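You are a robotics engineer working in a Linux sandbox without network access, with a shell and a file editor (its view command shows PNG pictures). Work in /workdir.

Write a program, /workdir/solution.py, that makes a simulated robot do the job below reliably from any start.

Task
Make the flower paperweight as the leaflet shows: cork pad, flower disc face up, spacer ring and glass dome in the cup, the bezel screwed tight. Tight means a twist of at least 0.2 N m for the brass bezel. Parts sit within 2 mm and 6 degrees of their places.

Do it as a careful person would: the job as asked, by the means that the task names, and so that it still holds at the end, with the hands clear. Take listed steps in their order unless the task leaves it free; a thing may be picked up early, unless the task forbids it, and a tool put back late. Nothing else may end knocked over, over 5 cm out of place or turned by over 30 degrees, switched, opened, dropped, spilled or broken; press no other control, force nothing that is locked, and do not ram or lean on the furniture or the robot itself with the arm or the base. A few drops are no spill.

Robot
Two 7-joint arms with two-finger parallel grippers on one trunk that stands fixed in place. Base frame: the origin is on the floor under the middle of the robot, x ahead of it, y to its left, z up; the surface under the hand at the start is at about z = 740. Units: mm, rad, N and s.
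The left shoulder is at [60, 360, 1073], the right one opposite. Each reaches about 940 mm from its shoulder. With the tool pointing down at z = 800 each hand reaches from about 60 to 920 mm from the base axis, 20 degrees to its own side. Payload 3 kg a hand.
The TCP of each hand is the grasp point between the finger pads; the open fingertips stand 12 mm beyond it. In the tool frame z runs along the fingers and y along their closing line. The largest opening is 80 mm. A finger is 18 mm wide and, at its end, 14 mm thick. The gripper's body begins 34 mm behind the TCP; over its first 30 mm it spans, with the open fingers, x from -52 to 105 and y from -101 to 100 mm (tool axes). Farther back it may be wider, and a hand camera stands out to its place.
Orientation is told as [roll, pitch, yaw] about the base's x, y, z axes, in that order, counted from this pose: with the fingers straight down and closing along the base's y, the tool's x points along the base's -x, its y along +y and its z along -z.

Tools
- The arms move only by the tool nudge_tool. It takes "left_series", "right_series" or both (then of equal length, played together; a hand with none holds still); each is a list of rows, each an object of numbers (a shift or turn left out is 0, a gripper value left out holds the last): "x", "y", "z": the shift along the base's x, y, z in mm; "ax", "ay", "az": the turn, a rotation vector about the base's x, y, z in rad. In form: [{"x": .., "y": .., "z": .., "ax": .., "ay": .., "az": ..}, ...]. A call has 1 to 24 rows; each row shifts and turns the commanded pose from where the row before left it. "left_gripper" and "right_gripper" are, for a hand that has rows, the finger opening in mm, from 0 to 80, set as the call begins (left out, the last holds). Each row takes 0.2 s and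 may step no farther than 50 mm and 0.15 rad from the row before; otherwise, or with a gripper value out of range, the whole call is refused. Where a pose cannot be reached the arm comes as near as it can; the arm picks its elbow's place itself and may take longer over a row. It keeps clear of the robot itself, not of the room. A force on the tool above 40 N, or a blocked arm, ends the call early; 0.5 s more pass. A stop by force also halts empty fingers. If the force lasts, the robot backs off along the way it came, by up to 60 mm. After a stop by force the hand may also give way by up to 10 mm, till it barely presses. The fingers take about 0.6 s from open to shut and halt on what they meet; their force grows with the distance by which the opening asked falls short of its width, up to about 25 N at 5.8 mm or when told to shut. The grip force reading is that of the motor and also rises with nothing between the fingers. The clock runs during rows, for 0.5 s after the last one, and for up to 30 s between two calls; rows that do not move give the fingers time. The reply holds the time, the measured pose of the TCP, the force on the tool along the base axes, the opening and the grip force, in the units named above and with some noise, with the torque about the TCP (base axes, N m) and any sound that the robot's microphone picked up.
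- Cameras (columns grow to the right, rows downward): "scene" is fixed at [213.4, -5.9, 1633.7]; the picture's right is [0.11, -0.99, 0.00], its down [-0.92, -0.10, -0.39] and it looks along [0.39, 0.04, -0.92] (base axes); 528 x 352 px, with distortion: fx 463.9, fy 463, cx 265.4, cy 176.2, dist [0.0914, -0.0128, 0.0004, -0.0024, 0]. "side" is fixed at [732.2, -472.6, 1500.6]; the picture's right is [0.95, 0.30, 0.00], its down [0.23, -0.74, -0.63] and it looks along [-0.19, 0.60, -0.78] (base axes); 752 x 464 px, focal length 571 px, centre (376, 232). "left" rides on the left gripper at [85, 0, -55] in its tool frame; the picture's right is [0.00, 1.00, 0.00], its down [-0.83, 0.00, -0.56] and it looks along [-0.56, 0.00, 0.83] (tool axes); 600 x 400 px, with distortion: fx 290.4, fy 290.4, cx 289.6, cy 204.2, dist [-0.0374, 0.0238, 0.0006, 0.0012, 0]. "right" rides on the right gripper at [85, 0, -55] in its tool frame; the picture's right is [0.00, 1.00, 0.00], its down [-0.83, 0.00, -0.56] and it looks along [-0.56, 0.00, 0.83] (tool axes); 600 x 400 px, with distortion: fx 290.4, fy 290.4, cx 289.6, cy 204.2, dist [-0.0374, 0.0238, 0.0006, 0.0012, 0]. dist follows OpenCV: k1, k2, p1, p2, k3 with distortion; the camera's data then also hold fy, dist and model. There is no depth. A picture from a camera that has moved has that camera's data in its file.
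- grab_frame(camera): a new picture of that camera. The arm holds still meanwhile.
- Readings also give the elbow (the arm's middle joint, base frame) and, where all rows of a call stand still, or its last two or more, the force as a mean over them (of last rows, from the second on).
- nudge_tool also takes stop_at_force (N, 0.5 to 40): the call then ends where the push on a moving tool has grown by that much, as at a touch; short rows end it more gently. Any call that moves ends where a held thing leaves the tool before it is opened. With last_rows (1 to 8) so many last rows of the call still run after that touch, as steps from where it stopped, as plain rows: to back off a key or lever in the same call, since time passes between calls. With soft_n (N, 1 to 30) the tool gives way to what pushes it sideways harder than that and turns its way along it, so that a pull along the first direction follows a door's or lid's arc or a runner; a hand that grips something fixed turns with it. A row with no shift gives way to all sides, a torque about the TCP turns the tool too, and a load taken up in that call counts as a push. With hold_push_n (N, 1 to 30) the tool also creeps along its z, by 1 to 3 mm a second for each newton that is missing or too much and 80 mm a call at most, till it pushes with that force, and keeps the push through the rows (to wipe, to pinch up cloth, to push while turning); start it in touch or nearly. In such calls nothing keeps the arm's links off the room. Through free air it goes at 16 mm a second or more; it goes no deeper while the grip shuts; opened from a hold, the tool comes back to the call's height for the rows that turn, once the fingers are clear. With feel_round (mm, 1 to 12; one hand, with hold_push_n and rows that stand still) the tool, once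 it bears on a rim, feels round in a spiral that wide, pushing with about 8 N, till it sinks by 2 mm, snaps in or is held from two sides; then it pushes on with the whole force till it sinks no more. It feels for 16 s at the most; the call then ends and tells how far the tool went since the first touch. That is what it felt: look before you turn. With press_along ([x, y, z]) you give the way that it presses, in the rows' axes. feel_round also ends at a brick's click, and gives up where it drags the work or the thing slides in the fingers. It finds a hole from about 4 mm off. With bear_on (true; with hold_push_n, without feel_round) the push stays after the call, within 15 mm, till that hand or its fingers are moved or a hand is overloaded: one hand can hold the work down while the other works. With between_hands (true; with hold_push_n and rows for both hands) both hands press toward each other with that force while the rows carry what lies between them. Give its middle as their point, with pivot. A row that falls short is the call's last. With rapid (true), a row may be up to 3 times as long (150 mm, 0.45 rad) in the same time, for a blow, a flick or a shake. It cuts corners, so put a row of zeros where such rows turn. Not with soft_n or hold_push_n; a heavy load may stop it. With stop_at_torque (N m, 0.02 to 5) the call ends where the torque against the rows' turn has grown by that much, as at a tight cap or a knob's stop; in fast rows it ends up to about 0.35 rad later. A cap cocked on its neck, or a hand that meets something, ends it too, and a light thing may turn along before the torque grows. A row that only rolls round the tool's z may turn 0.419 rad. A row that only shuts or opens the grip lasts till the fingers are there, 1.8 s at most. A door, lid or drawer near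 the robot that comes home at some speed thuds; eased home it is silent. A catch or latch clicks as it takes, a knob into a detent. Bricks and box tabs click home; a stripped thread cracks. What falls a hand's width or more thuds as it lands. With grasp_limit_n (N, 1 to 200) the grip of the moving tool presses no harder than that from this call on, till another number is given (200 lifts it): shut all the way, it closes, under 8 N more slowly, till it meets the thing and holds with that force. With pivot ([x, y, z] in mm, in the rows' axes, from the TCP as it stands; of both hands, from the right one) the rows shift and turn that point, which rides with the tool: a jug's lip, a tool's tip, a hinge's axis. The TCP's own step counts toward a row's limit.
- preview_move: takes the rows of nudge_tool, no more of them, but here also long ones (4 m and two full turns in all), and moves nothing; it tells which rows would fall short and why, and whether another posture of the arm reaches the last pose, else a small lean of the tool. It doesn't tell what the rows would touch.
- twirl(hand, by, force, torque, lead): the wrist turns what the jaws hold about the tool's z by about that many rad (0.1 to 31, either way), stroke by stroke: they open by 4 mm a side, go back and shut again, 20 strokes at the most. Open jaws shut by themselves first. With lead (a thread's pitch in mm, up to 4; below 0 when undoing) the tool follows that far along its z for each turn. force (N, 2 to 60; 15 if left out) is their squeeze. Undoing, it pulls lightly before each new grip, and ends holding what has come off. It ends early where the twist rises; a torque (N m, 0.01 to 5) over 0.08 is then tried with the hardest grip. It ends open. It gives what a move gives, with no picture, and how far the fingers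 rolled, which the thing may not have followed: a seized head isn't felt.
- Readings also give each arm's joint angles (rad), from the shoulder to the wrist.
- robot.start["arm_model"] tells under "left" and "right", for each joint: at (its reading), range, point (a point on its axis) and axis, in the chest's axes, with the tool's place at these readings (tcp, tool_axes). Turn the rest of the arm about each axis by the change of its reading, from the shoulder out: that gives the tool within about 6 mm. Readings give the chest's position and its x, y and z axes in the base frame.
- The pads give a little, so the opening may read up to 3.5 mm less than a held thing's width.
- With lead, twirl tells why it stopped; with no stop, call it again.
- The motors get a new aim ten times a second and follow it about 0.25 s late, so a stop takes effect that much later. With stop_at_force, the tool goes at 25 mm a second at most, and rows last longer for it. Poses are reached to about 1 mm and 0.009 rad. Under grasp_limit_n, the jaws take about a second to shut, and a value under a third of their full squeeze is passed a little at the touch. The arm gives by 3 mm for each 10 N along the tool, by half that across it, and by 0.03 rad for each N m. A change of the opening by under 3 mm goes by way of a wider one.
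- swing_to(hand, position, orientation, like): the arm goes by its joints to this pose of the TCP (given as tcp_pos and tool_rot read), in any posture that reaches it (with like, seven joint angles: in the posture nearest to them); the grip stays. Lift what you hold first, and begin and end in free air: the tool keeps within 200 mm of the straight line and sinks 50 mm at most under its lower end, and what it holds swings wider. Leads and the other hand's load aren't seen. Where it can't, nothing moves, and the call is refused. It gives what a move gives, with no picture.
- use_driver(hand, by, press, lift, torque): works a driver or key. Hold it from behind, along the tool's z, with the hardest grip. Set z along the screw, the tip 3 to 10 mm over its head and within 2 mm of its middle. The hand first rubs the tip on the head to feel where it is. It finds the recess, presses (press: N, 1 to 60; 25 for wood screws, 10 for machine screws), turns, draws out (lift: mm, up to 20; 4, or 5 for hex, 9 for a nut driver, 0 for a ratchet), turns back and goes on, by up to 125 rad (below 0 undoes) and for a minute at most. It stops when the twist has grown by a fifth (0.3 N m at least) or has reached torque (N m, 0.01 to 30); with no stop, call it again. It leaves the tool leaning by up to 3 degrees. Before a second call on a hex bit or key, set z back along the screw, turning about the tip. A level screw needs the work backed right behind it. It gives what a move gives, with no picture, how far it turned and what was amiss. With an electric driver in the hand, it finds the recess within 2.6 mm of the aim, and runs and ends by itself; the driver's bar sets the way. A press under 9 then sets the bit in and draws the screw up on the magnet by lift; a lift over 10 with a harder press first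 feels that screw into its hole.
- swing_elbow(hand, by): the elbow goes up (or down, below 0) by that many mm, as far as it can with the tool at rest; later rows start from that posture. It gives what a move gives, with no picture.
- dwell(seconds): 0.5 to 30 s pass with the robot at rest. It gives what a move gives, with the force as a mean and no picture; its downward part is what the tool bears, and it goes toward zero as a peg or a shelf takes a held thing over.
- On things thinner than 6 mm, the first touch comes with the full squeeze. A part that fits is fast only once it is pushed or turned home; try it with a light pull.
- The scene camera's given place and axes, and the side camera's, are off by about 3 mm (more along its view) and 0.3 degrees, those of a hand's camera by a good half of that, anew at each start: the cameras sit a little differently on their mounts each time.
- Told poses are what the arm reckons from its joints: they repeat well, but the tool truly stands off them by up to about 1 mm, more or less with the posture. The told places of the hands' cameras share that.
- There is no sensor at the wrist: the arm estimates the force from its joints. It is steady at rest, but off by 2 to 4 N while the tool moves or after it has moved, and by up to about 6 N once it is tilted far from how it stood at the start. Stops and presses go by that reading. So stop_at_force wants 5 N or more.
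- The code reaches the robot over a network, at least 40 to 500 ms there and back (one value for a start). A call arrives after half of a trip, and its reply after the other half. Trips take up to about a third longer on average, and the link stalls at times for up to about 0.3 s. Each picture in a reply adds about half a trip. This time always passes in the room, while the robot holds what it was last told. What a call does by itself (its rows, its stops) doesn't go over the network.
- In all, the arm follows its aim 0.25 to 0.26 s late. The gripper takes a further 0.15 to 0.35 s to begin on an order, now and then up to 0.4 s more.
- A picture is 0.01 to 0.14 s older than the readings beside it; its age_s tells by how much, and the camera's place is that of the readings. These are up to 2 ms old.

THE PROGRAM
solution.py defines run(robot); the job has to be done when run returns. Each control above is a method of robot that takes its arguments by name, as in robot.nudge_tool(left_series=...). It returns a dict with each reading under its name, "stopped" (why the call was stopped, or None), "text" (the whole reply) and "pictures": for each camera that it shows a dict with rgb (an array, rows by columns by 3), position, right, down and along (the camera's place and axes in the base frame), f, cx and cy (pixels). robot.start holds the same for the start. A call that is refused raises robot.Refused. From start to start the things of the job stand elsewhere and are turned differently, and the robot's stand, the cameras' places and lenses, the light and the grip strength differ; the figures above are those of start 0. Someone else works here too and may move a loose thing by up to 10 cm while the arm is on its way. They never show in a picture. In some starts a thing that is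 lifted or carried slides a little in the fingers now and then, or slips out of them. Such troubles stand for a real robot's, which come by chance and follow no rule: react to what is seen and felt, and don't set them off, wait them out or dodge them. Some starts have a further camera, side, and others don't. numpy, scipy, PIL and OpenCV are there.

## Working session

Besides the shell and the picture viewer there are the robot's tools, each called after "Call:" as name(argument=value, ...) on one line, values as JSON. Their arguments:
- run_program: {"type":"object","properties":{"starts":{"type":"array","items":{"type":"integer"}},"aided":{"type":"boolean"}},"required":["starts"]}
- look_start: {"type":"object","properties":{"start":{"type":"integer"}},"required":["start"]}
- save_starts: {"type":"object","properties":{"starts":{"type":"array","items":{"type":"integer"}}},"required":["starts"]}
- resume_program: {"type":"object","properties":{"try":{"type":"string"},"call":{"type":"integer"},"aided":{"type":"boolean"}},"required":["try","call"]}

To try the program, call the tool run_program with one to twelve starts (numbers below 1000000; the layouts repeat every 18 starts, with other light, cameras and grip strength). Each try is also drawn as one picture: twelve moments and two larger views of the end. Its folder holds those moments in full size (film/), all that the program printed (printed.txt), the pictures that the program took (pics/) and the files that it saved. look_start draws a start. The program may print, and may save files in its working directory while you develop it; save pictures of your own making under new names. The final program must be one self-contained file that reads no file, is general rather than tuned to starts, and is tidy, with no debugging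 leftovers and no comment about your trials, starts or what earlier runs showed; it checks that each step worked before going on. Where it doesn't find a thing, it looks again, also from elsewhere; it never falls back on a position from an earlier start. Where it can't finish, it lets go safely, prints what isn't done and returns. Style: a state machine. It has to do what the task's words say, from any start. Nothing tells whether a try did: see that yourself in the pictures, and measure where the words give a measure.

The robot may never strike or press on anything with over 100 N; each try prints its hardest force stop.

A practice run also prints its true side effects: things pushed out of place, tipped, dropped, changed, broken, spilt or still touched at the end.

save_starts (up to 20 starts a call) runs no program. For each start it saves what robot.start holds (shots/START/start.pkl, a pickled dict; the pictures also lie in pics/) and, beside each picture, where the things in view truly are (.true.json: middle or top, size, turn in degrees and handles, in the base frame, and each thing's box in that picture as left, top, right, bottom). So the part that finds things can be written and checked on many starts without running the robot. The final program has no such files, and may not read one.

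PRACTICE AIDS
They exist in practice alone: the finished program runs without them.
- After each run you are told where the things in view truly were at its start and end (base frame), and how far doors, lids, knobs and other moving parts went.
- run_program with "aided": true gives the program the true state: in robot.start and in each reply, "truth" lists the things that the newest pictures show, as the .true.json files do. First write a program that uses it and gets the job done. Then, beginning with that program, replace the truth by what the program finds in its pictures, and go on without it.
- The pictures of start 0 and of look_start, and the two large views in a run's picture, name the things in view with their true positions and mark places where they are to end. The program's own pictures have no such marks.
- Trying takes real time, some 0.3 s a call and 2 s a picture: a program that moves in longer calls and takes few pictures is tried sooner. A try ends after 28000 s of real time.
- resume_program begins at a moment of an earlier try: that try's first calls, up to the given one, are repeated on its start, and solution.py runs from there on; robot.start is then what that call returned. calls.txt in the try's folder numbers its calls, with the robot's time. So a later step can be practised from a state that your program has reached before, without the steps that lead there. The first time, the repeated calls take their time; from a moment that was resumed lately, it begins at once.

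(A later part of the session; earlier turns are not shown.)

```bash
cd /workdir && cat src/c_vision.py
```

```text
# ---------------------------------------------------------------- seeing


def direction(angle):
    return np.stack([np.cos(angle), np.sin(angle), np.zeros_like(angle)], -1)


def wrap(angle):
    return (angle + np.pi) % (2 * np.pi) - np.pi


def at_height(point, z):
    return np.array([point[0], point[1], z], float)


def ramp(value, zero, one):
    return np.clip((value - zero) / (one - zero), 0, 1)


def log_colour(rgb):
    """Red and blue against green, and the lightness."""
    red, green, blue = np.moveaxis(np.log(np.maximum(rgb, 0) + 8), -1, 0)
    return np.stack([red - green, blue - green, green], -1)


class View:
    """A picture with its camera. Colours are judged against the table's, which cancels the light's cast."""

    TINTS = {  # middle and spread of red and blue
        "table": (0.0, 0.0, 0.13, 0.12),
        "glass": (0.05, -0.04, 0.16, 0.16),
        "cork": (0.49, -0.57, 0.14, 0.17),
        "brass": (0.45, -1.15, 0.25, 0.45),
        "purple": (0.8, 0.62, 0.35, 0.4),
        "grey": (0.21, -0.19, 0.15, 0.16),
        "marble": (0.13, -0.33, 0.11, 0.15),
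    }

    def __init__(self, picture, shift=0.0):
        self.rgb = np.asarray(picture["rgb"], np.float32)
        self.pos = np.array(picture["position"], float) + shift
        self.axes = np.array([picture["right"], picture["down"], picture["along"]], float)
        self.f = np.array([picture["f"], picture.get("fy", picture["f"])], float)
        self.c = np.array([picture["cx"], picture["cy"]], float)
        self.dist = np.array(picture.get("dist", np.zeros(5)), float)
        self.open = np.zeros(self.rgb.shape[:2], np.uint8)
        self.open[2:-2, 2:-2] = 1
        self.table = self.table_colour()
        self.field = self.edge_field()

    def hide(self, corners):
        """Leave out what a convex body with these corners covers."""
        cv2.fillConvexPoly(self.open, cv2.convexHull(self.project(corners).astype(np.int32)), 0)
        self.field[self.open == 0] = 0

    def brass(self):
        """The same view with only the brass left in it, rid of all that shows in the glass."""
        view = copy(self)
        view.rgb = np.dstack([np.maximum(self.rgb[..., 0] - self.rgb[..., 2], 0)] * 3)
        view.field = view.edge_field() * self.open[..., None]
        return view

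    def project(self, points):
        d = (np.asarray(points, float) - self.pos) @ self.axes.T
        z = np.maximum(d[..., 2], 1.0)
        x, y = np.clip(d[..., 0] / z, -2, 2), np.clip(d[..., 1] / z, -2, 2)
        k1, k2, p1, p2, k3 = self.dist
        r2 = x * x + y * y
        g = 1 + r2 * (k1 + r2 * (k2 + r2 * k3))
        u = x * g + 2 * p1 * x * y + p2 * (r2 + 2 * x * x)
        v = y * g + p1 * (r2 + 2 * y * y) + 2 * p2 * x * y
        return np.stack([u, v], -1) * self.f + self.c

    def sees(self, uv):
        height, width = self.open.shape
        return self.open[np.clip(uv[..., 1], 0, height - 1).astype(int), np.clip(uv[..., 0], 0, width - 1).astype(int)] > 0

    def sample(self, uv):
        uv = np.asarray(uv, np.float32)
        return cv2.remap(self.rgb, uv[..., 0], uv[..., 1], cv2.INTER_CUBIC, borderMode=cv2.BORDER_REPLICATE)

    def table_colour(self):
        colours = log_colour(cv2.blur(self.rgb, (5, 5))[::4, ::4]).reshape(-1, 3)
        blueness = colours[:, 1] - colours[:, 0]
        blueness[colours[:, 0] > 0.1] = -1
        return np.median(colours[blueness > np.percentile(blueness, 95) - 0.14], 0)

    def edge_field(self):
        """Each pixel's edge direction, as the doubled angle; faint and strong edges count nearly alike."""
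        smooth = cv2.GaussianBlur(self.rgb, (0, 0), 0.8)
        gx, gy = cv2.Sobel(smooth, -1, 1, 0) / 8, cv2.Sobel(smooth, -1, 0, 1) / 8
        xx, yy, xy = (gx * gx).sum(2), (gy * gy).sum(2), (gx * gy).sum(2)
        energy = xx + yy
        return np.dstack([xx - yy, 2 * xy]) / (energy + 6 * np.sqrt(energy) + 6)[..., None]

    def tint(self, name, uv):
        """How well a sheet of pixels agrees with a tint, from 0 to 1."""
        rgb = self.sample(uv)
        red, blue, light = np.moveaxis(log_colour(rgb) - self.table, -1, 0)
        if name in ("dark line", "bright line"):
            ridge = light - cv2.GaussianBlur(light, (0, 0), 4.0 / CELL)
            return ramp(ridge if name == "bright line" else -ridge, 0.02, 0.15)
        mid_red, mid_blue, wide_red, wide_blue = self.TINTS["grey" if name == "white" else name]
        match = np.exp(-(((red - mid_red) / wide_red) ** 2 + ((blue - mid_blue) / wide_blue) ** 2) ** 2)
        if name == "white":
            match *= ramp(light, -0.1, 0.2)
        glare = ramp(rgb[..., :2].min(-1), 235, 250)
        return np.maximum(match, glare * {"white": 1.0, "brass": 0.5, "marble": 0.3}.get(name, 0.0))


@dataclass
class Pose:
    place: np.ndarray
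    normal: np.ndarray
    share: float  # of the outline that lies on edges

    @property
    def tilt(self):
        return np.arccos(min(self.normal[2], 1.0))


def outline(view, place, edges, normal=UP, count=96):
    """Offsets and tangents of the circles that the camera sees of a round thing."""
    to_camera = view.pos - place
    a = to_camera - normal * (to_camera @ normal)
    a /= np.linalg.norm(a)
    angles = (np.arange(count) + 0.5) * 2 * np.pi / count
    radial = np.outer(np.cos(angles), a) + np.outer(np.sin(angles), np.cross(normal, a))
    offsets, tangents = [], []
    for radius, height, half in edges:
        near = radial @ to_camera > radius
        beside = ~near & (np.cos(angles) > -0.5)
        keep = {"all": near | ~near, "far": ~near, "near": near, "sides": beside}[half]
        offsets.append(radius * radial[keep] + height * normal)
        tangents.append(np.cross(normal, radial[keep]))
    return np.vstack(offsets), np.vstack(tangents)


def nearest_edges(view, points, tangents, reach):
    """Per outline point: its pixel, the way across the outline, how far off the edge lies, and its strength."""
    uv = view.project(points)
    along = view.project(points + 0.1 * tangents) - uv
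    along /= np.linalg.norm(along, axis=1, keepdims=True) + 1e-9
    across = along[:, ::-1] * [1, -1]
    steps = np.arange(-reach - 0.75, reach + 0.76, 0.25)
    grid = uv[:, None] + steps[None, :, None] * across[:, None]
    colour = sum(view.sample(grid + s * along[:, None]) for s in (-1.2, 0, 1.2)) / 3
    slope, steps = np.linalg.norm(colour[:, 6:] - colour[:, :-6], axis=2), steps[3:-3]
    rows = np.arange(len(uv))
    k = np.argmax(slope * np.exp(-0.5 * (steps / reach) ** 2), 1)
    for _ in range(4):
        k = np.clip(k, 1, len(steps) - 2)
        low, mid, high = slope[rows, k - 1], slope[rows, k], slope[rows, k + 1]
        peak = mid >= np.maximum(low, high)
        k = k + np.where(high > low, 1, -1) * ~peak
    good = peak & (mid > 6) & view.sees(uv)
    offset = steps[k] + 0.125 * (low - high) / np.minimum(low - 2 * mid + high, -1e-3)
    return uv, across, offset * good, good * np.minimum(mid / 30, 1)


def fit_outline(view, place, edges, normal=UP, free=3):
    """Pull the outline onto the picture's edges: along x and y (free 2), z too (3), and by tilting (5)."""
    place = np.array(place, float)
    for reach in (3, 2, 1.5, 1.5):
        offsets, tangents = outline(view, place, edges, normal)
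        uv, across, off, strength = nearest_edges(view, place + offsets, tangents, reach)
        moves = [np.broadcast_to(axis, offsets.shape) for axis in np.eye(3)]
        moves += [np.cross(axis, offsets) / 20 for axis in np.eye(3)[:2]]
        slopes = np.stack([((view.project(place + offsets + 0.05 * m) - uv) * across).sum(1) / 0.05 for m in moves[:free]], 1)
        step, weight = np.zeros(5), strength
        for scale in np.linspace(reach, max(reach / 4, 0.4), 6):
            step[:free] = np.linalg.solve(slopes.T @ (slopes * weight[:, None]) + 0.01 * np.eye(free), slopes.T @ (weight * off))
            miss = off - slopes @ step[:free]
            weight = strength / (1 + (miss / scale) ** 2) ** 2
        place += step[:3]
        normal = Rot.from_rotvec([step[3] / 20, step[4] / 20, 0]).apply(normal)
    hits = np.sum((strength > 0) & (np.abs(miss) < 0.7))
    return Pose(place, normal, hits / max(view.sees(uv).sum(), 0.7 * len(uv)))


def locate(view, guess, edges, span=7.0, heights=(0.0,), normals=(UP,), free=3, step=0.5):
    """The pose, within span of the guess, in which the outline agrees best with the picture."""
    steps = np.arange(-span, span + 0.01, step)
    places = guess + np.stack(np.meshgrid(steps, steps, heights), -1).reshape(-1, 3)
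    best = []
    for normal in normals:
        offsets, tangents = outline(view, guess, edges, normal, 48)
        along = view.project(guess + offsets + 0.1 * tangents) - view.project(guess + offsets)
        twice = 2 * np.arctan2(along[:, 1], along[:, 0])
        uv = view.project(places[:, None] + offsets).astype(np.float32)
        field = cv2.remap(view.field, uv[..., 0], uv[..., 1], cv2.INTER_LINEAR)
        score = -(field[..., 0] * np.cos(twice) + field[..., 1] * np.sin(twice)).mean(1)
        best.append((score.max(), places[score.argmax()], normal))
    _, place, normal = max(best, key=lambda entry: entry[0])
    return fit_outline(view, place, edges, normal, free)


def chart_of(near, far, right, left):
    return np.stack(np.meshgrid(np.arange(near, far, CELL), np.arange(right, left, CELL), [0.0], indexing="ij"), -1)[:, :, 0]


CELL = 2.0
CHART = chart_of(380, 1000, -520, 520)
TILTED = [Rot.from_rotvec(tilt * axis).apply(UP) for tilt in (0.15, 0.3, 0.45, 0.6) for axis in direction(np.arange(12) * np.pi / 6)]


def band_mean(image, inner, outer):
    steps = np.arange(-np.ceil(outer / CELL), np.ceil(outer / CELL) + 1) * CELL
    radius = np.hypot(steps[:, None], steps)
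    kernel = ramp(radius, inner - CELL / 2, inner + CELL / 2) * ramp(radius, outer + CELL / 2, outer - CELL / 2)
    return np.maximum(cv2.filter2D(image.astype(np.float32), -1, kernel / kernel.sum()), 0)


def likeness(view, part, foot, chart=CHART):
    """How much each cell of the chart looks like the part standing at that height, and whether it is seen."""
    uv = view.project(chart + (foot + part.colours_at) * UP)
    score = np.prod([band_mean(view.tint(tint, uv), inner, outer) for inner, outer, tint in part.colours], 0)
    return score, band_mean(view.sees(uv), 0, part.radius + 2) > 0.9


def has_colours(view, part, place):
    part = replace(part, colours=tuple(band for band in part.colours if band[0] < part.radius))
    score, _ = likeness(view, part, place[2], chart_of(place[0] - 50, place[0] + 50, place[1] - 50, place[1] + 50))
    return score[len(score) // 2, len(score) // 2] > 0.08


def recognise(view, part, guess, span, depth):
    """The part's pose close by the guess, or None. With no depth it lies level at the guess's height."""
    view = view.brass() if part.by_brass else view
    pose = locate(view, guess, part.edges, span, np.arange(-depth, depth + 0.1, 1.5), free=3 if depth else 2)
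    if part.disc and depth:
        aslant = fit_outline(view, pose.place, part.edges, free=5)
        if aslant.share < 0.7:
            aslant = locate(view, guess, part.edges, 14.0, np.arange(-12, 13, 3.0), TILTED, free=5, step=1.0)
        if aslant.tilt > 0.05 and aslant.share > pose.share:
            pose = aslant
    print("   see", part.name, round(pose.share, 2), np.round(pose.place, 1), round(np.degrees(pose.tilt), 1))  #DBG
    return pose if pose.share > 0.62 else None


def candidates(views, part, foot, allowed, count=3):
    """The places that look most like the part in all the views together."""
    total, seen_by = 0.0, 0.0
    for view in views:
        score, seen = likeness(view, part, foot)
        total, seen_by = total + cv2.dilate(score * seen, np.ones((3, 3))), seen_by + seen
    score = cv2.blur(total / np.maximum(seen_by, 1.5), (3, 3)) * allowed
    for _ in range(count):
        cell = np.unravel_index(score.argmax(), score.shape)
        yield CHART[cell] + foot * UP, score[cell]
        score = score * (np.linalg.norm(CHART - CHART[cell], axis=2) > 20)


def search(views, part, feet, allowed):
    """The likeliest pose of the part, standing at one of the given heights, and how sure that is."""
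    best, edge_views = (None, 0.0), [view.brass() if part.by_brass else view for view in views]
    for foot in feet:
        for place, colour in candidates(views, part, foot, allowed):
            border = place + part.radius * direction(np.arange(8) * np.pi / 4)
            fits = [locate(view, place, part.edges, 6.0, free=2) for view in edge_views if view.sees(view.project(border)).all()]
            if fits:
                share = np.mean([fit.share for fit in fits])
                pose = Pose(np.average([fit.place for fit in fits], 0, [fit.share ** 4 + 1e-6 for fit in fits]), UP, share)
                best = max(best, (pose, colour * share ** 2), key=lambda entry: entry[1])
    return best


def leaflet_foot(views):
    """The line where the leaflet stands on the table: the way it faces away from us, and its distance."""
    white, seen = 0.0, 0.0
    for view in views:
        uv = view.project(CHART + TABLE * UP)
        white, seen = white + view.tint("white", uv) * view.sees(uv), seen + view.sees(uv)
    use = (seen > 0) & (np.abs(CHART[..., 1]) < 300) & (CHART[..., 0] > 600)
    white, cells = white[use] / seen[use], CHART[use]
    best = (0.0, None)
    for away in direction(np.radians(np.arange(-20.0, 20.5))):
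        rows = np.bincount((cells @ away / CELL).astype(int), white) * CELL
        rise = np.convolve(rows, np.r_[np.ones(6), -np.ones(6)] / 6, "same")
        long_enough = np.flatnonzero(rise > 110)
        if len(long_enough):
            k = long_enough[0] + np.argmax(rise[long_enough[0]:long_enough[0] + 10])
            best = max(best, (rise[k], (away, k * CELL)), key=lambda entry: entry[0])
    return best[1]


def bare_table(views):
    """The cells of the chart that some view shows as bare table."""
    bare = 0.0
    for view in views:
        uv = view.project(CHART + TABLE * UP)
        bare = np.maximum(bare, cv2.blur(view.tint("table", uv) * view.sees(uv), (2, 2)))
    return bare > 0.5


def base_turn(views, cup, near=None):
    """The way from the cup to the name plate, from the marble's silhouette against the table."""
    near_end, far_end, half = MARBLE
    along, across = np.linspace(near_end + 5, far_end - 5, 24), np.linspace(5 - half, half - 5, 10)
    border = np.array([(x, side * half, 0, side) for x in along for side in (-1, 1)]
                      + [(end, y, np.sign(end), 0) for y in across for end in (near_end, far_end)])
    turns = np.radians(np.arange(0, 360, 0.5)) if near is None else near + np.radians(np.arange(-40, 40, 0.25))
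    ahead, left = direction(turns)[:, None], direction(turns + np.pi / 2)[:, None]
    points = cup + border[:, :1] * ahead + border[:, 1:2] * left
    outward = border[:, 2:3] * ahead + border[:, 3:] * left
    score = 0.0
    for view in views:
        facing = ((view.pos - points) * outward).sum(-1, keepdims=True) > 0
        silhouette = points + np.where(facing, -RIM_TOP, MARBLE_TOP - RIM_TOP) * UP
        for gap in (1.0, 2.0, 4.0):
            outer, inner = view.project(silhouette + gap * outward), view.project(silhouette - gap * outward)
            contrast = view.tint("table", outer) - view.tint("table", inner)
            score = score + (contrast * view.sees(outer) * view.sees(inner)).mean(1)
    return wrap(turns[np.argmax(score)])


def rest_turn(views, disc):
    """The direction of the rails under a disc."""
    turns = np.radians(np.arange(-90.0, 90.0))
    rails = np.array([(way * x, y) for way in (-1, 1) for x in range(26, 120, 3) for y in (-14, -11, -8, 8, 11, 14)])
    points = disc + rails[:, :1] * direction(turns)[:, None] + rails[:, 1:] * direction(turns + np.pi / 2)[:, None]
    score = 0.0
    for view in views:
        uv = view.project(points)
        score = score + (view.tint("cork", uv) * view.sees(uv)).mean(1)
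    return turns[np.argmax(score)]


def leaf_turn(view, place):
    """The way along the flower's stem, from the bud to the leaf."""
    turns = np.radians(np.arange(360.0))
    uv = view.project(place + FLOWER.height * UP + np.arange(11, 17.6, 0.5)[:, None, None] * direction(turns))
    red, blue, light = np.moveaxis(log_colour(view.sample(uv)), -1, 0)
    paper_red, paper_blue = np.median(red[-4:]), np.median(blue[-4:])
    paper_light = cv2.morphologyEx(np.tile(light, 3), cv2.MORPH_CLOSE, np.ones((1, 61)))[:, 360:720]
    green = (ramp(paper_light - light, 0.15, 0.7) * ramp(paper_blue - blue + paper_red - red, -0.15, 0.15)).sum(0)

    def middle(turn, width):
        for _ in range(3):
            off = wrap(turns - turn)
            weight = green * (np.abs(off) < width)
            turn += (weight @ off) / max(weight.sum(), 1e-6)
        return turn

    leaf = middle(turns[np.argmax(np.convolve(np.tile(green, 3), np.ones(41), "same")[360:720])], 0.6)
    return wrap((leaf + middle(leaf + np.pi, 0.3) - np.pi) / 2)
```

```bash
cd /workdir && cat src/d_hand.py src/e_bench.py
```

```text
# ---------------------------------------------------------------- the arms


class Stopped(Exception):
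    """A move ended early or fell short."""


class Lost(Exception):
    """A thing is not where it was."""


def attitude(yaw, lean=0.0):
    """The tool's turn from straight down; with lean the fingers point away from the camera's side."""
    return Rot.from_euler("xyz", [0.0, -lean, yaw])


def tips_from_grip(yaw, lean):
    """From the grip point to the middle of the fingertips: leaning fingers grip near their low edge."""
    return 5.0 * ramp(lean, 0.0, 0.1) * direction(yaw) + FINGER * np.sin(abs(lean)) * UP


class Hand:
    """One arm, steered by a yaw, a lean and its grip point, which is level with the fingers' lowest edge."""

    STILL = {"x": 0.0}

    def __init__(self, robot, side):
        self.robot, self.side = robot, side
        self.sign = 1.0 if side == "left" else -1.0
        self.shoulder = np.add(robot.start["chest position"], robot.start["arm_model"][side]["point"][0])
        self.mount = np.zeros(3)  # how far the camera sits from its told place, in the tool's axes
        self.rim = TABLE + RIM_TOP  # the cup's height as this arm reckons it
        self.calibrated = False
        self.yaw = self.lean = 0.0
        self.read(robot.start)
        self.resync()

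    def read(self, reply):
        def reading(name):
            return np.array(reply[f"{self.side}_{name}"], float)

        self.rot = Rot.from_euler("xyz", reading("tool_rot"))
        self.tips = reading("tcp_pos") - TIP * self.rot.apply(UP)
        self.force, self.width = reading("ft_force"), float(reading("width"))
        self.twist = reading("ft_torque")[2]  #DBG
        self.stopped = reply.get("stopped")

    @property
    def point(self):
        return self.tips - tips_from_grip(self.yaw, self.lean)

    def resync(self):
        _, pitch, yaw = self.rot.as_euler("xyz")
        self.yaw, self.lean = self.yaw + wrap(yaw - self.yaw), -pitch
        self.aim, self.aim_rot = self.point, self.rot

    def bearing(self, point):
        return np.arctan2(point[1] - self.shoulder[1], point[0] - self.shoulder[0])

    def stretch(self, point, yaw, lean):
        """The distance from the shoulder to the wrist; the arm is straight at 719."""
        axis = np.cos(lean) * UP - np.sin(lean) * direction(yaw)
        gap = self.shoulder - (point + tips_from_grip(yaw, lean) + 219.0 * axis)
        return np.hypot(np.linalg.norm(np.cross(gap, axis), axis=-1) - 88.0, (gap * axis).sum(-1))

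    def reaches(self, point, yaw, lean):
        wrist = self.sign * (yaw - self.bearing(point))
        return (self.stretch(point, yaw, lean) < 701) & (wrist > -3.4) & (wrist < 1.6)

    def rows_to(self, point, yaw=None, lean=None, step=35.0):
        start = np.r_[self.aim, self.yaw, self.lean]
        end = np.r_[point, self.yaw if yaw is None else yaw, self.lean if lean is None else lean]
        change = end - start
        count = int(max(1, np.ceil(np.linalg.norm(change[:3]) / step), np.ceil(np.linalg.norm(change[3:]) / 0.13)))
        tcp = self.aim + tips_from_grip(self.yaw, self.lean) + TIP * self.aim_rot.apply(UP)
        rows = []
        for pose in np.linspace(start, end, count + 1)[1:]:
            rot = attitude(*pose[3:])
            shift = pose[:3] + tips_from_grip(*pose[3:]) + TIP * rot.apply(UP) - tcp
            turn = (rot * self.aim_rot.inv()).as_rotvec()
            rows.append(dict(zip(("x", "y", "z", "ax", "ay", "az"), map(float, np.r_[shift, turn]))))
            tcp, self.aim_rot = tcp + shift, rot
        self.aim, (self.yaw, self.lean) = end[:3], end[3:]
        return rows

    def send(self, rows, opening=None, **options):
        if opening is not None:
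            options[f"{self.side}_gripper"] = float(opening)
        for k in range(0, len(rows), 24):
            try:
                self.read(self.robot.nudge_tool(**{f"{self.side}_series": rows[k:k + 24]}, **options))
            except self.robot.Refused as refusal:
                self.stopped = f"refused: {refusal}"
            if self.stopped:
                self.resync()
                raise Stopped(self.stopped)

    def move(self, point, yaw=None, lean=None, step=35.0, opening=None):
        """Go straight through free air, and make sure of having arrived."""
        for _ in range(2):
            self.send(self.rows_to(point, yaw, lean, step) + [self.STILL], opening)
            off, turned = np.linalg.norm(self.point - point), (self.rot * self.aim_rot.inv()).magnitude()
            if off < 3.5 and turned < 0.03:
                return
            print("   again", np.round(self.point - point, 1), np.round((self.rot * self.aim_rot.inv()).as_rotvec(), 3))  #DBG
            yaw, lean, opening = self.yaw, self.lean, None
            self.resync()
        raise Stopped(f"the {self.side} hand fell short")

    def rise(self, z, step=35.0):
        if self.aim[2] < z - 1:
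            self.send(self.rows_to(at_height(self.aim, min(self.aim[2] + 6, z)), step=3.0) + self.rows_to(at_height(self.aim, z), step=step))

    def grip(self, opening, **options):
        self.send([self.STILL], opening, **options)

    def settle(self, point, within, hop=3.0):
        """Hop onto a place till the reading agrees; the joints don't follow very small steps."""
        aim = np.array(point, float)
        for _ in range(5):
            self.send(self.rows_to(aim + hop * UP) + [self.STILL] + self.rows_to(aim, step=1.5) + [self.STILL] * 2)
            error = self.point - point
            if (np.abs(error) <= within).all():
                break
            aim -= 0.7 * np.clip(error, -1.5, 1.5)
        print("   settle", _, np.round(error, 2), np.round((self.rot * self.aim_rot.inv()).as_rotvec(), 3))  #DBG

    def lower(self, z, gently=True):
        """Go down to z; true if something was met on the way."""
        line = self.aim, self.aim_rot, self.yaw, self.lean
        try:
            self.send(self.rows_to(at_height(self.aim, z), step=1.0 if gently else 5.0), stop_at_force=5.0 if gently else 9.0)
        except Stopped as stop:
            if "as much as was asked" not in str(stop):
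                raise
            _, self.aim_rot, self.yaw, self.lean = line
            self.aim = at_height(line[0], self.point[2])
            return True
        return False

    def feel(self, expected, beyond=9.0):
        """The height at which something is met, gently over the last stretch; None if nothing is."""
        if self.aim[2] > expected + 6 and self.lower(expected + 4, gently=False):
            self.send(self.rows_to(self.aim + 4 * UP))
            expected, beyond = self.aim[2] - 4, 9.0
        if not self.lower(expected - beyond):
            return None
        print("   felt", np.round(self.point, 2), self.force)  #DBG
        return self.point[2]

    def press(self, push, rest):
        """From a touch, build up a downward push, easing the sideways load that comes with it."""
        for _ in range(1 + int(push / 8)):
            load = self.force - rest
            shift = np.r_[np.clip(0.2 * load[:2], -2, 2), np.clip(0.3 * (load[2] - push), -5, 5)]
            self.send(self.rows_to(self.aim + shift, step=2.0) + [self.STILL] * 3)

    def turn(self, turn, step, twist=None):
        """Turn about the upright by steps; with a twist given, true as soon as that is met."""
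        yaws = self.yaw + np.linspace(0, turn, int(np.ceil(abs(turn) / step)) + 1)[1:]
        try:
            self.send([row for yaw in yaws for row in self.rows_to(self.aim, yaw)], **({"stop_at_torque": twist} if twist else {}))
        except Stopped as stop:
            if "torque grew" not in str(stop):
                raise
            return True
        return False

    def look(self):
        picture = self.robot.grab_frame(camera=self.side)["pictures"][self.side]
        fingers = [[(x * (9 + 3 * root), side * (self.width / 2 + y * (16 + 17 * root)), 46 * root)
                    for x, y, root in product((-1, 1), (0, 1), (0, 1))] for side in (-1, 1)]
        view = View(picture, self.rot.apply(self.mount))
        for corners in fingers:
            view.hide(self.tips + self.rot.apply(corners))
        return view


# ---------------------------------------------------------------- planning

HOVER = TABLE + 77.0  # fingertips at this height pass over everything but the leaflet
YAWS = np.radians(np.arange(-250.0, 250.0, 2.5))
LEANS = (0.0, 0.1, 0.18, 0.26, 0.34)
BODY = np.array(list(product((-105.0, 52.0), (-101.0, 101.0), (46.0,))))  # the gripper's low corners: ahead, left, up
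LEAFLET_SLOPE = 0.55  # it leans back by at least this much for each mm of height
RIM_OPENING = 47.0  # the fingertips then clear the dome and stand on the rim or the bezel


@dataclass
class Stance:
    hand: Hand
    yaw: float
    lean: float
    cost: float


def opening_for(part):
    return min(2 * part.radius + 20, 80.0)


def cheapest(stances):
    return min((stance for stance in stances if np.isfinite(stance.cost)), key=lambda stance: stance.cost, default=None)


def best_yaw(hand, lean, costs):
    k = np.argmin(costs)
    return Stance(hand, YAWS[k], lean, costs[k])


class Bench:
    """What is known of the table, and where a hand fits in among the things on it."""

    def __init__(self):
        self.leaflet = None  # the way it faces away, and its distance
        self.bare = None  # the chart of bare table
        self.cup = None  # the middle of the rim
        self.turn = None  # the way from the cup to the name plate
        self.poses = {}  # of the loose parts
        self.rails = {}  # their direction, under the discs that lie on the rest
        self.leaf = 0.0  # the way that the flower's leaf points
        self.blocked = []  # places and yaws where the fingers met something
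        self.placed = []
        self.lid = 0.0  # the bezel's top above the rim

    def take_stock(self, views, loose, needed, sure):
        """Find everything anew in these views; false if the leaflet, the cup or the needed part is missing."""
        self.leaflet = leaflet_foot(views) or self.leaflet
        if self.leaflet is None:
            return False
        allowed = CHART @ self.leaflet[0] < self.leaflet[1] - 15
        self.bare = bare_table(views) & allowed
        cup, score = search(views, self.cup_model(), [TABLE + RIM_TOP], allowed)
        print("   cup", cup and np.round(cup.place), round(score, 3), "leaflet", self.leaflet[1])  #DBG
        if score < 0.6 * sure:
            return False
        self.cup = cup.place if self.cup is None else at_height(cup.place, self.cup[2])
        self.turn = base_turn(views, cup.place)
        self.poses.clear()
        for part in loose:
            feet = [REST_TOP if part.disc else 0.0]
            if part is needed:
                feet = [0.0, REST_TOP, MARBLE_TOP, RIM_TOP]
            pose, score = search(views, part, TABLE + np.array(feet), allowed)
            print("  ", part.name, pose and np.round(pose.place), round(score, 3))  #DBG
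            if score > (sure if part is needed else 0.08):
                self.note(part, pose, views)
        return needed in self.poses or needed not in loose

    def note(self, part, pose, views):
        self.poses[part] = pose
        self.rails.pop(part, None)
        if views and part.disc and abs(pose.place[2] - TABLE - REST_TOP) < 4 and pose.tilt < 0.1:
            self.rails[part] = rest_turn(views, pose.place)
        if views and part is FLOWER:
            self.leaf = leaf_turn(min(views, key=lambda view: np.linalg.norm(view.pos - pose.place)), pose.place)

    def cup_model(self):
        """The cup as it looks with what is in it now."""
        if BEZEL in self.placed:
            return replace(CUP, edges=((20.2, self.lid - 0.5, "near"), (28.5, self.lid - 0.5, "sides")), by_brass=True)
        if DOME in self.placed:
            return replace(CUP, edges=((22.55, 0, "near"), (25.85, 0, "sides")), by_brass=True)
        return CUP

    def obstacles(self, but):
        """The middle of the top and the radius of each upright cylinder that is in the way."""
        for part, pose in self.poses.items():
            if part is not but:
                yield pose.place + part.height * UP, part.radius
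        if but is not CUP:
            yield self.cup, CUP.radius
            for along in (-4.0, 24.0, 52.0):
                yield self.cup + along * direction(self.turn) + (MARBLE_TOP - RIM_TOP) * UP, 34.0
            if DOME in self.placed:
                yield self.cup + (DOME.seat + DOME.height) * UP, DOME.grip_width / 2

    def fits(self, hand, point, yaw, lean, opening=80.0, but=None):
        """Whether the hand can stand there without touching anything; yaw may be an array."""
        ahead = np.cos(lean) * direction(yaw) + np.sin(lean) * UP
        left = direction(yaw + np.pi / 2)
        axes = np.stack([ahead, left, np.cross(ahead, left)], -2)
        tips = point + tips_from_grip(yaw, lean)
        span = opening / 2 + FINGER_THICK
        corners = tips[..., None, :] + np.vstack([BODY, list(product((-FINGER, FINGER), (-span, span), (0,)))]) @ axes
        away, distance = self.leaflet
        fits = hand.reaches(point, yaw, lean) & (corners @ away < distance - 12 + LEAFLET_SLOPE * (corners[..., 2] - TABLE)).all(-1)
        for top, radius in self.obstacles(but):
            x, y, z = np.moveaxis((axes @ (top - tips)[..., None])[..., 0], -1, 0)
            under_body = (x > BODY[:, 0].min() - radius) & (x < BODY[:, 0].max() + radius) & (abs(y) < BODY[:, 1].max() + radius)
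            by_fingers = np.hypot(np.maximum(abs(x) - FINGER, 0), np.maximum(abs(y) - span - 0.4 * z, 0)) < radius + 2
            fits &= ~(under_body & (z + radius * np.sin(lean) > BODY[0, 2] - 4)) & ~(by_fingers & (top[2] > point[2] + 2))
        return fits

    def effort(self, hand, point, lean, opening, but, yaw=YAWS):
        """What each yaw costs there: infinite where the hand doesn't fit."""
        cost = 12 * lean + 0.3 * abs(yaw - hand.bearing(point)) + 1.5 * ramp(hand.stretch(point, yaw, lean), 675, 701)
        return np.where(self.fits(hand, point, yaw, lean, opening, but), cost, np.inf)

    def bare_share(self, points):
        cells = np.rint((points - CHART[0, 0])[..., :2] / CELL).astype(int).clip(0, np.array(self.bare.shape) - 1)
        return self.bare[cells[..., 0], cells[..., 1]].mean(-1)

    def pick_effort(self, hand, part, lean):
        pose = self.poses[part]
        opening = opening_for(part)
        cost = self.effort(hand, pose.place + part.grip_height * UP, lean, opening, part)
        prints = np.array(list(product((-FINGER, 0, FINGER), np.outer((-1, 1), opening / 2 + np.array([0, 7, 14])).ravel())))
        prints = pose.place + prints[:, :1] * direction(YAWS)[:, None] + prints[:, 1:] * direction(YAWS + np.pi / 2)[:, None]
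        cost += 2 * (1 - self.bare_share(prints))
        if pose.tilt > 0.1 or part in self.rails:
            along = np.arctan2(pose.normal[1], pose.normal[0]) if pose.tilt > 0.1 else self.rails[part]
            askew = abs(wrap(2 * (YAWS - along))) / 2
            cost += np.where(askew < np.radians(17), 2 * askew, np.inf)
        for place, yaw in self.blocked:
            if np.linalg.norm((place - pose.place)[:2]) < 10:
                cost += 8 * (np.cos(2 * (YAWS - yaw)) > 0.5)
        return cost

    def place_effort(self, hand, part, lean, yaw=YAWS):
        return self.effort(hand, self.cup, lean, opening_for(part), CUP, yaw)

    def flower_turns(self, leaf):
        """The turns, either way round, that bring the leaf to where the leaflet shows it."""
        return wrap(self.turn + LEAF - leaf) + 2 * np.pi * np.arange(-1, 2)

    def plan_pick(self, hands, part, at_work=None):
        """The best stance for taking the part; one that can go on to the cup is worth much more."""
        stances = []
        for hand, lean in product(hands, LEANS):
            if part is FLOWER:
                onward = np.min([self.place_effort(hand, part, lean, YAWS + turn) for turn in self.flower_turns(self.leaf)], 0)
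            else:
                onward = self.place_effort(hand, part, lean).min()
            cost = self.pick_effort(hand, part, lean) + np.minimum(onward, 12.0) + 1.5 * (hand is not at_work)
            stances.append(best_yaw(hand, lean, cost))
        return cheapest(stances)

    def plan_place(self, hand, part):
        """The stance in which the hand can set what it holds into the cup, or None."""
        if part is FLOWER:
            return cheapest(Stance(hand, yaw, hand.lean, self.place_effort(hand, part, hand.lean, yaw))
                            for yaw in hand.yaw + self.flower_turns(self.leaf))
        return cheapest([best_yaw(hand, hand.lean, self.place_effort(hand, part, hand.lean) + 0.4 * abs(YAWS - hand.yaw))])

    def plan_turning(self, hands, point, but, sweep):
        """A stance from which the hand can turn by half the sweep either way."""
        halves = np.linspace(-sweep / 2, sweep / 2, 7)
        return cheapest(best_yaw(hand, lean, np.max([self.effort(hand, point, lean, 64.0, but, YAWS + half) for half in halves], 0))
                        for hand, lean in product(hands, LEANS))

    def plan_spot(self, hands, hand, part):
        """A bare spot where the hand can leave the part, and from which a hand can take it to the cup."""
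        taker = cheapest(best_yaw(other, lean, self.place_effort(other, part, lean)) for other, lean in product(hands, LEANS))
        room = cv2.distanceTransform(self.bare.astype(np.uint8), cv2.DIST_L2, 5)[::5, ::5] * CELL
        spots = CHART[::5, ::5] + TABLE * UP
        for top, radius in self.obstacles(part):
            room = np.minimum(room, np.linalg.norm((spots - top)[..., :2], axis=-1) - radius)
        detour = np.linalg.norm(spots - hand.aim, axis=-1) + np.linalg.norm(spots - self.cup, axis=-1)
        cost = np.where(room > part.radius + 15, detour - 8 * np.minimum(room, part.radius + 35), np.inf)
        for k in np.argsort(cost, axis=None)[:np.isfinite(cost).sum()]:
            spot = spots.reshape(-1, 3)[k]
            if taker and taker.hand.stretch(spot, taker.hand.bearing(spot), 0.0) > 680:
                continue
            stance = cheapest([best_yaw(hand, hand.lean, self.effort(hand, spot, hand.lean, opening_for(part), part) + 0.4 * abs(YAWS - hand.yaw))])
            if stance:
                return spot, stance
        return None, None

    def route(self, hand, point, yaw, lean):
        """Waypoints to a pose: straight there, or by way of the near side where that is in the way."""
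        start, end = np.r_[hand.aim, hand.yaw, hand.lean], np.r_[point, yaw, lean]
        for retreat in (0.0, 60.0, 120.0, 180.0):
            back = np.r_[-retreat * self.leaflet[0], 0, 0]
            poses = np.linspace(start + back, end + back, 12)[1:-1]
            if all(self.fits(hand, at_height(pose, max(pose[2], HOVER)), pose[3], pose[4], but=CUP) for pose in poses):
                return [start + back, end + back, end] if retreat else [end]
        return [end]
```

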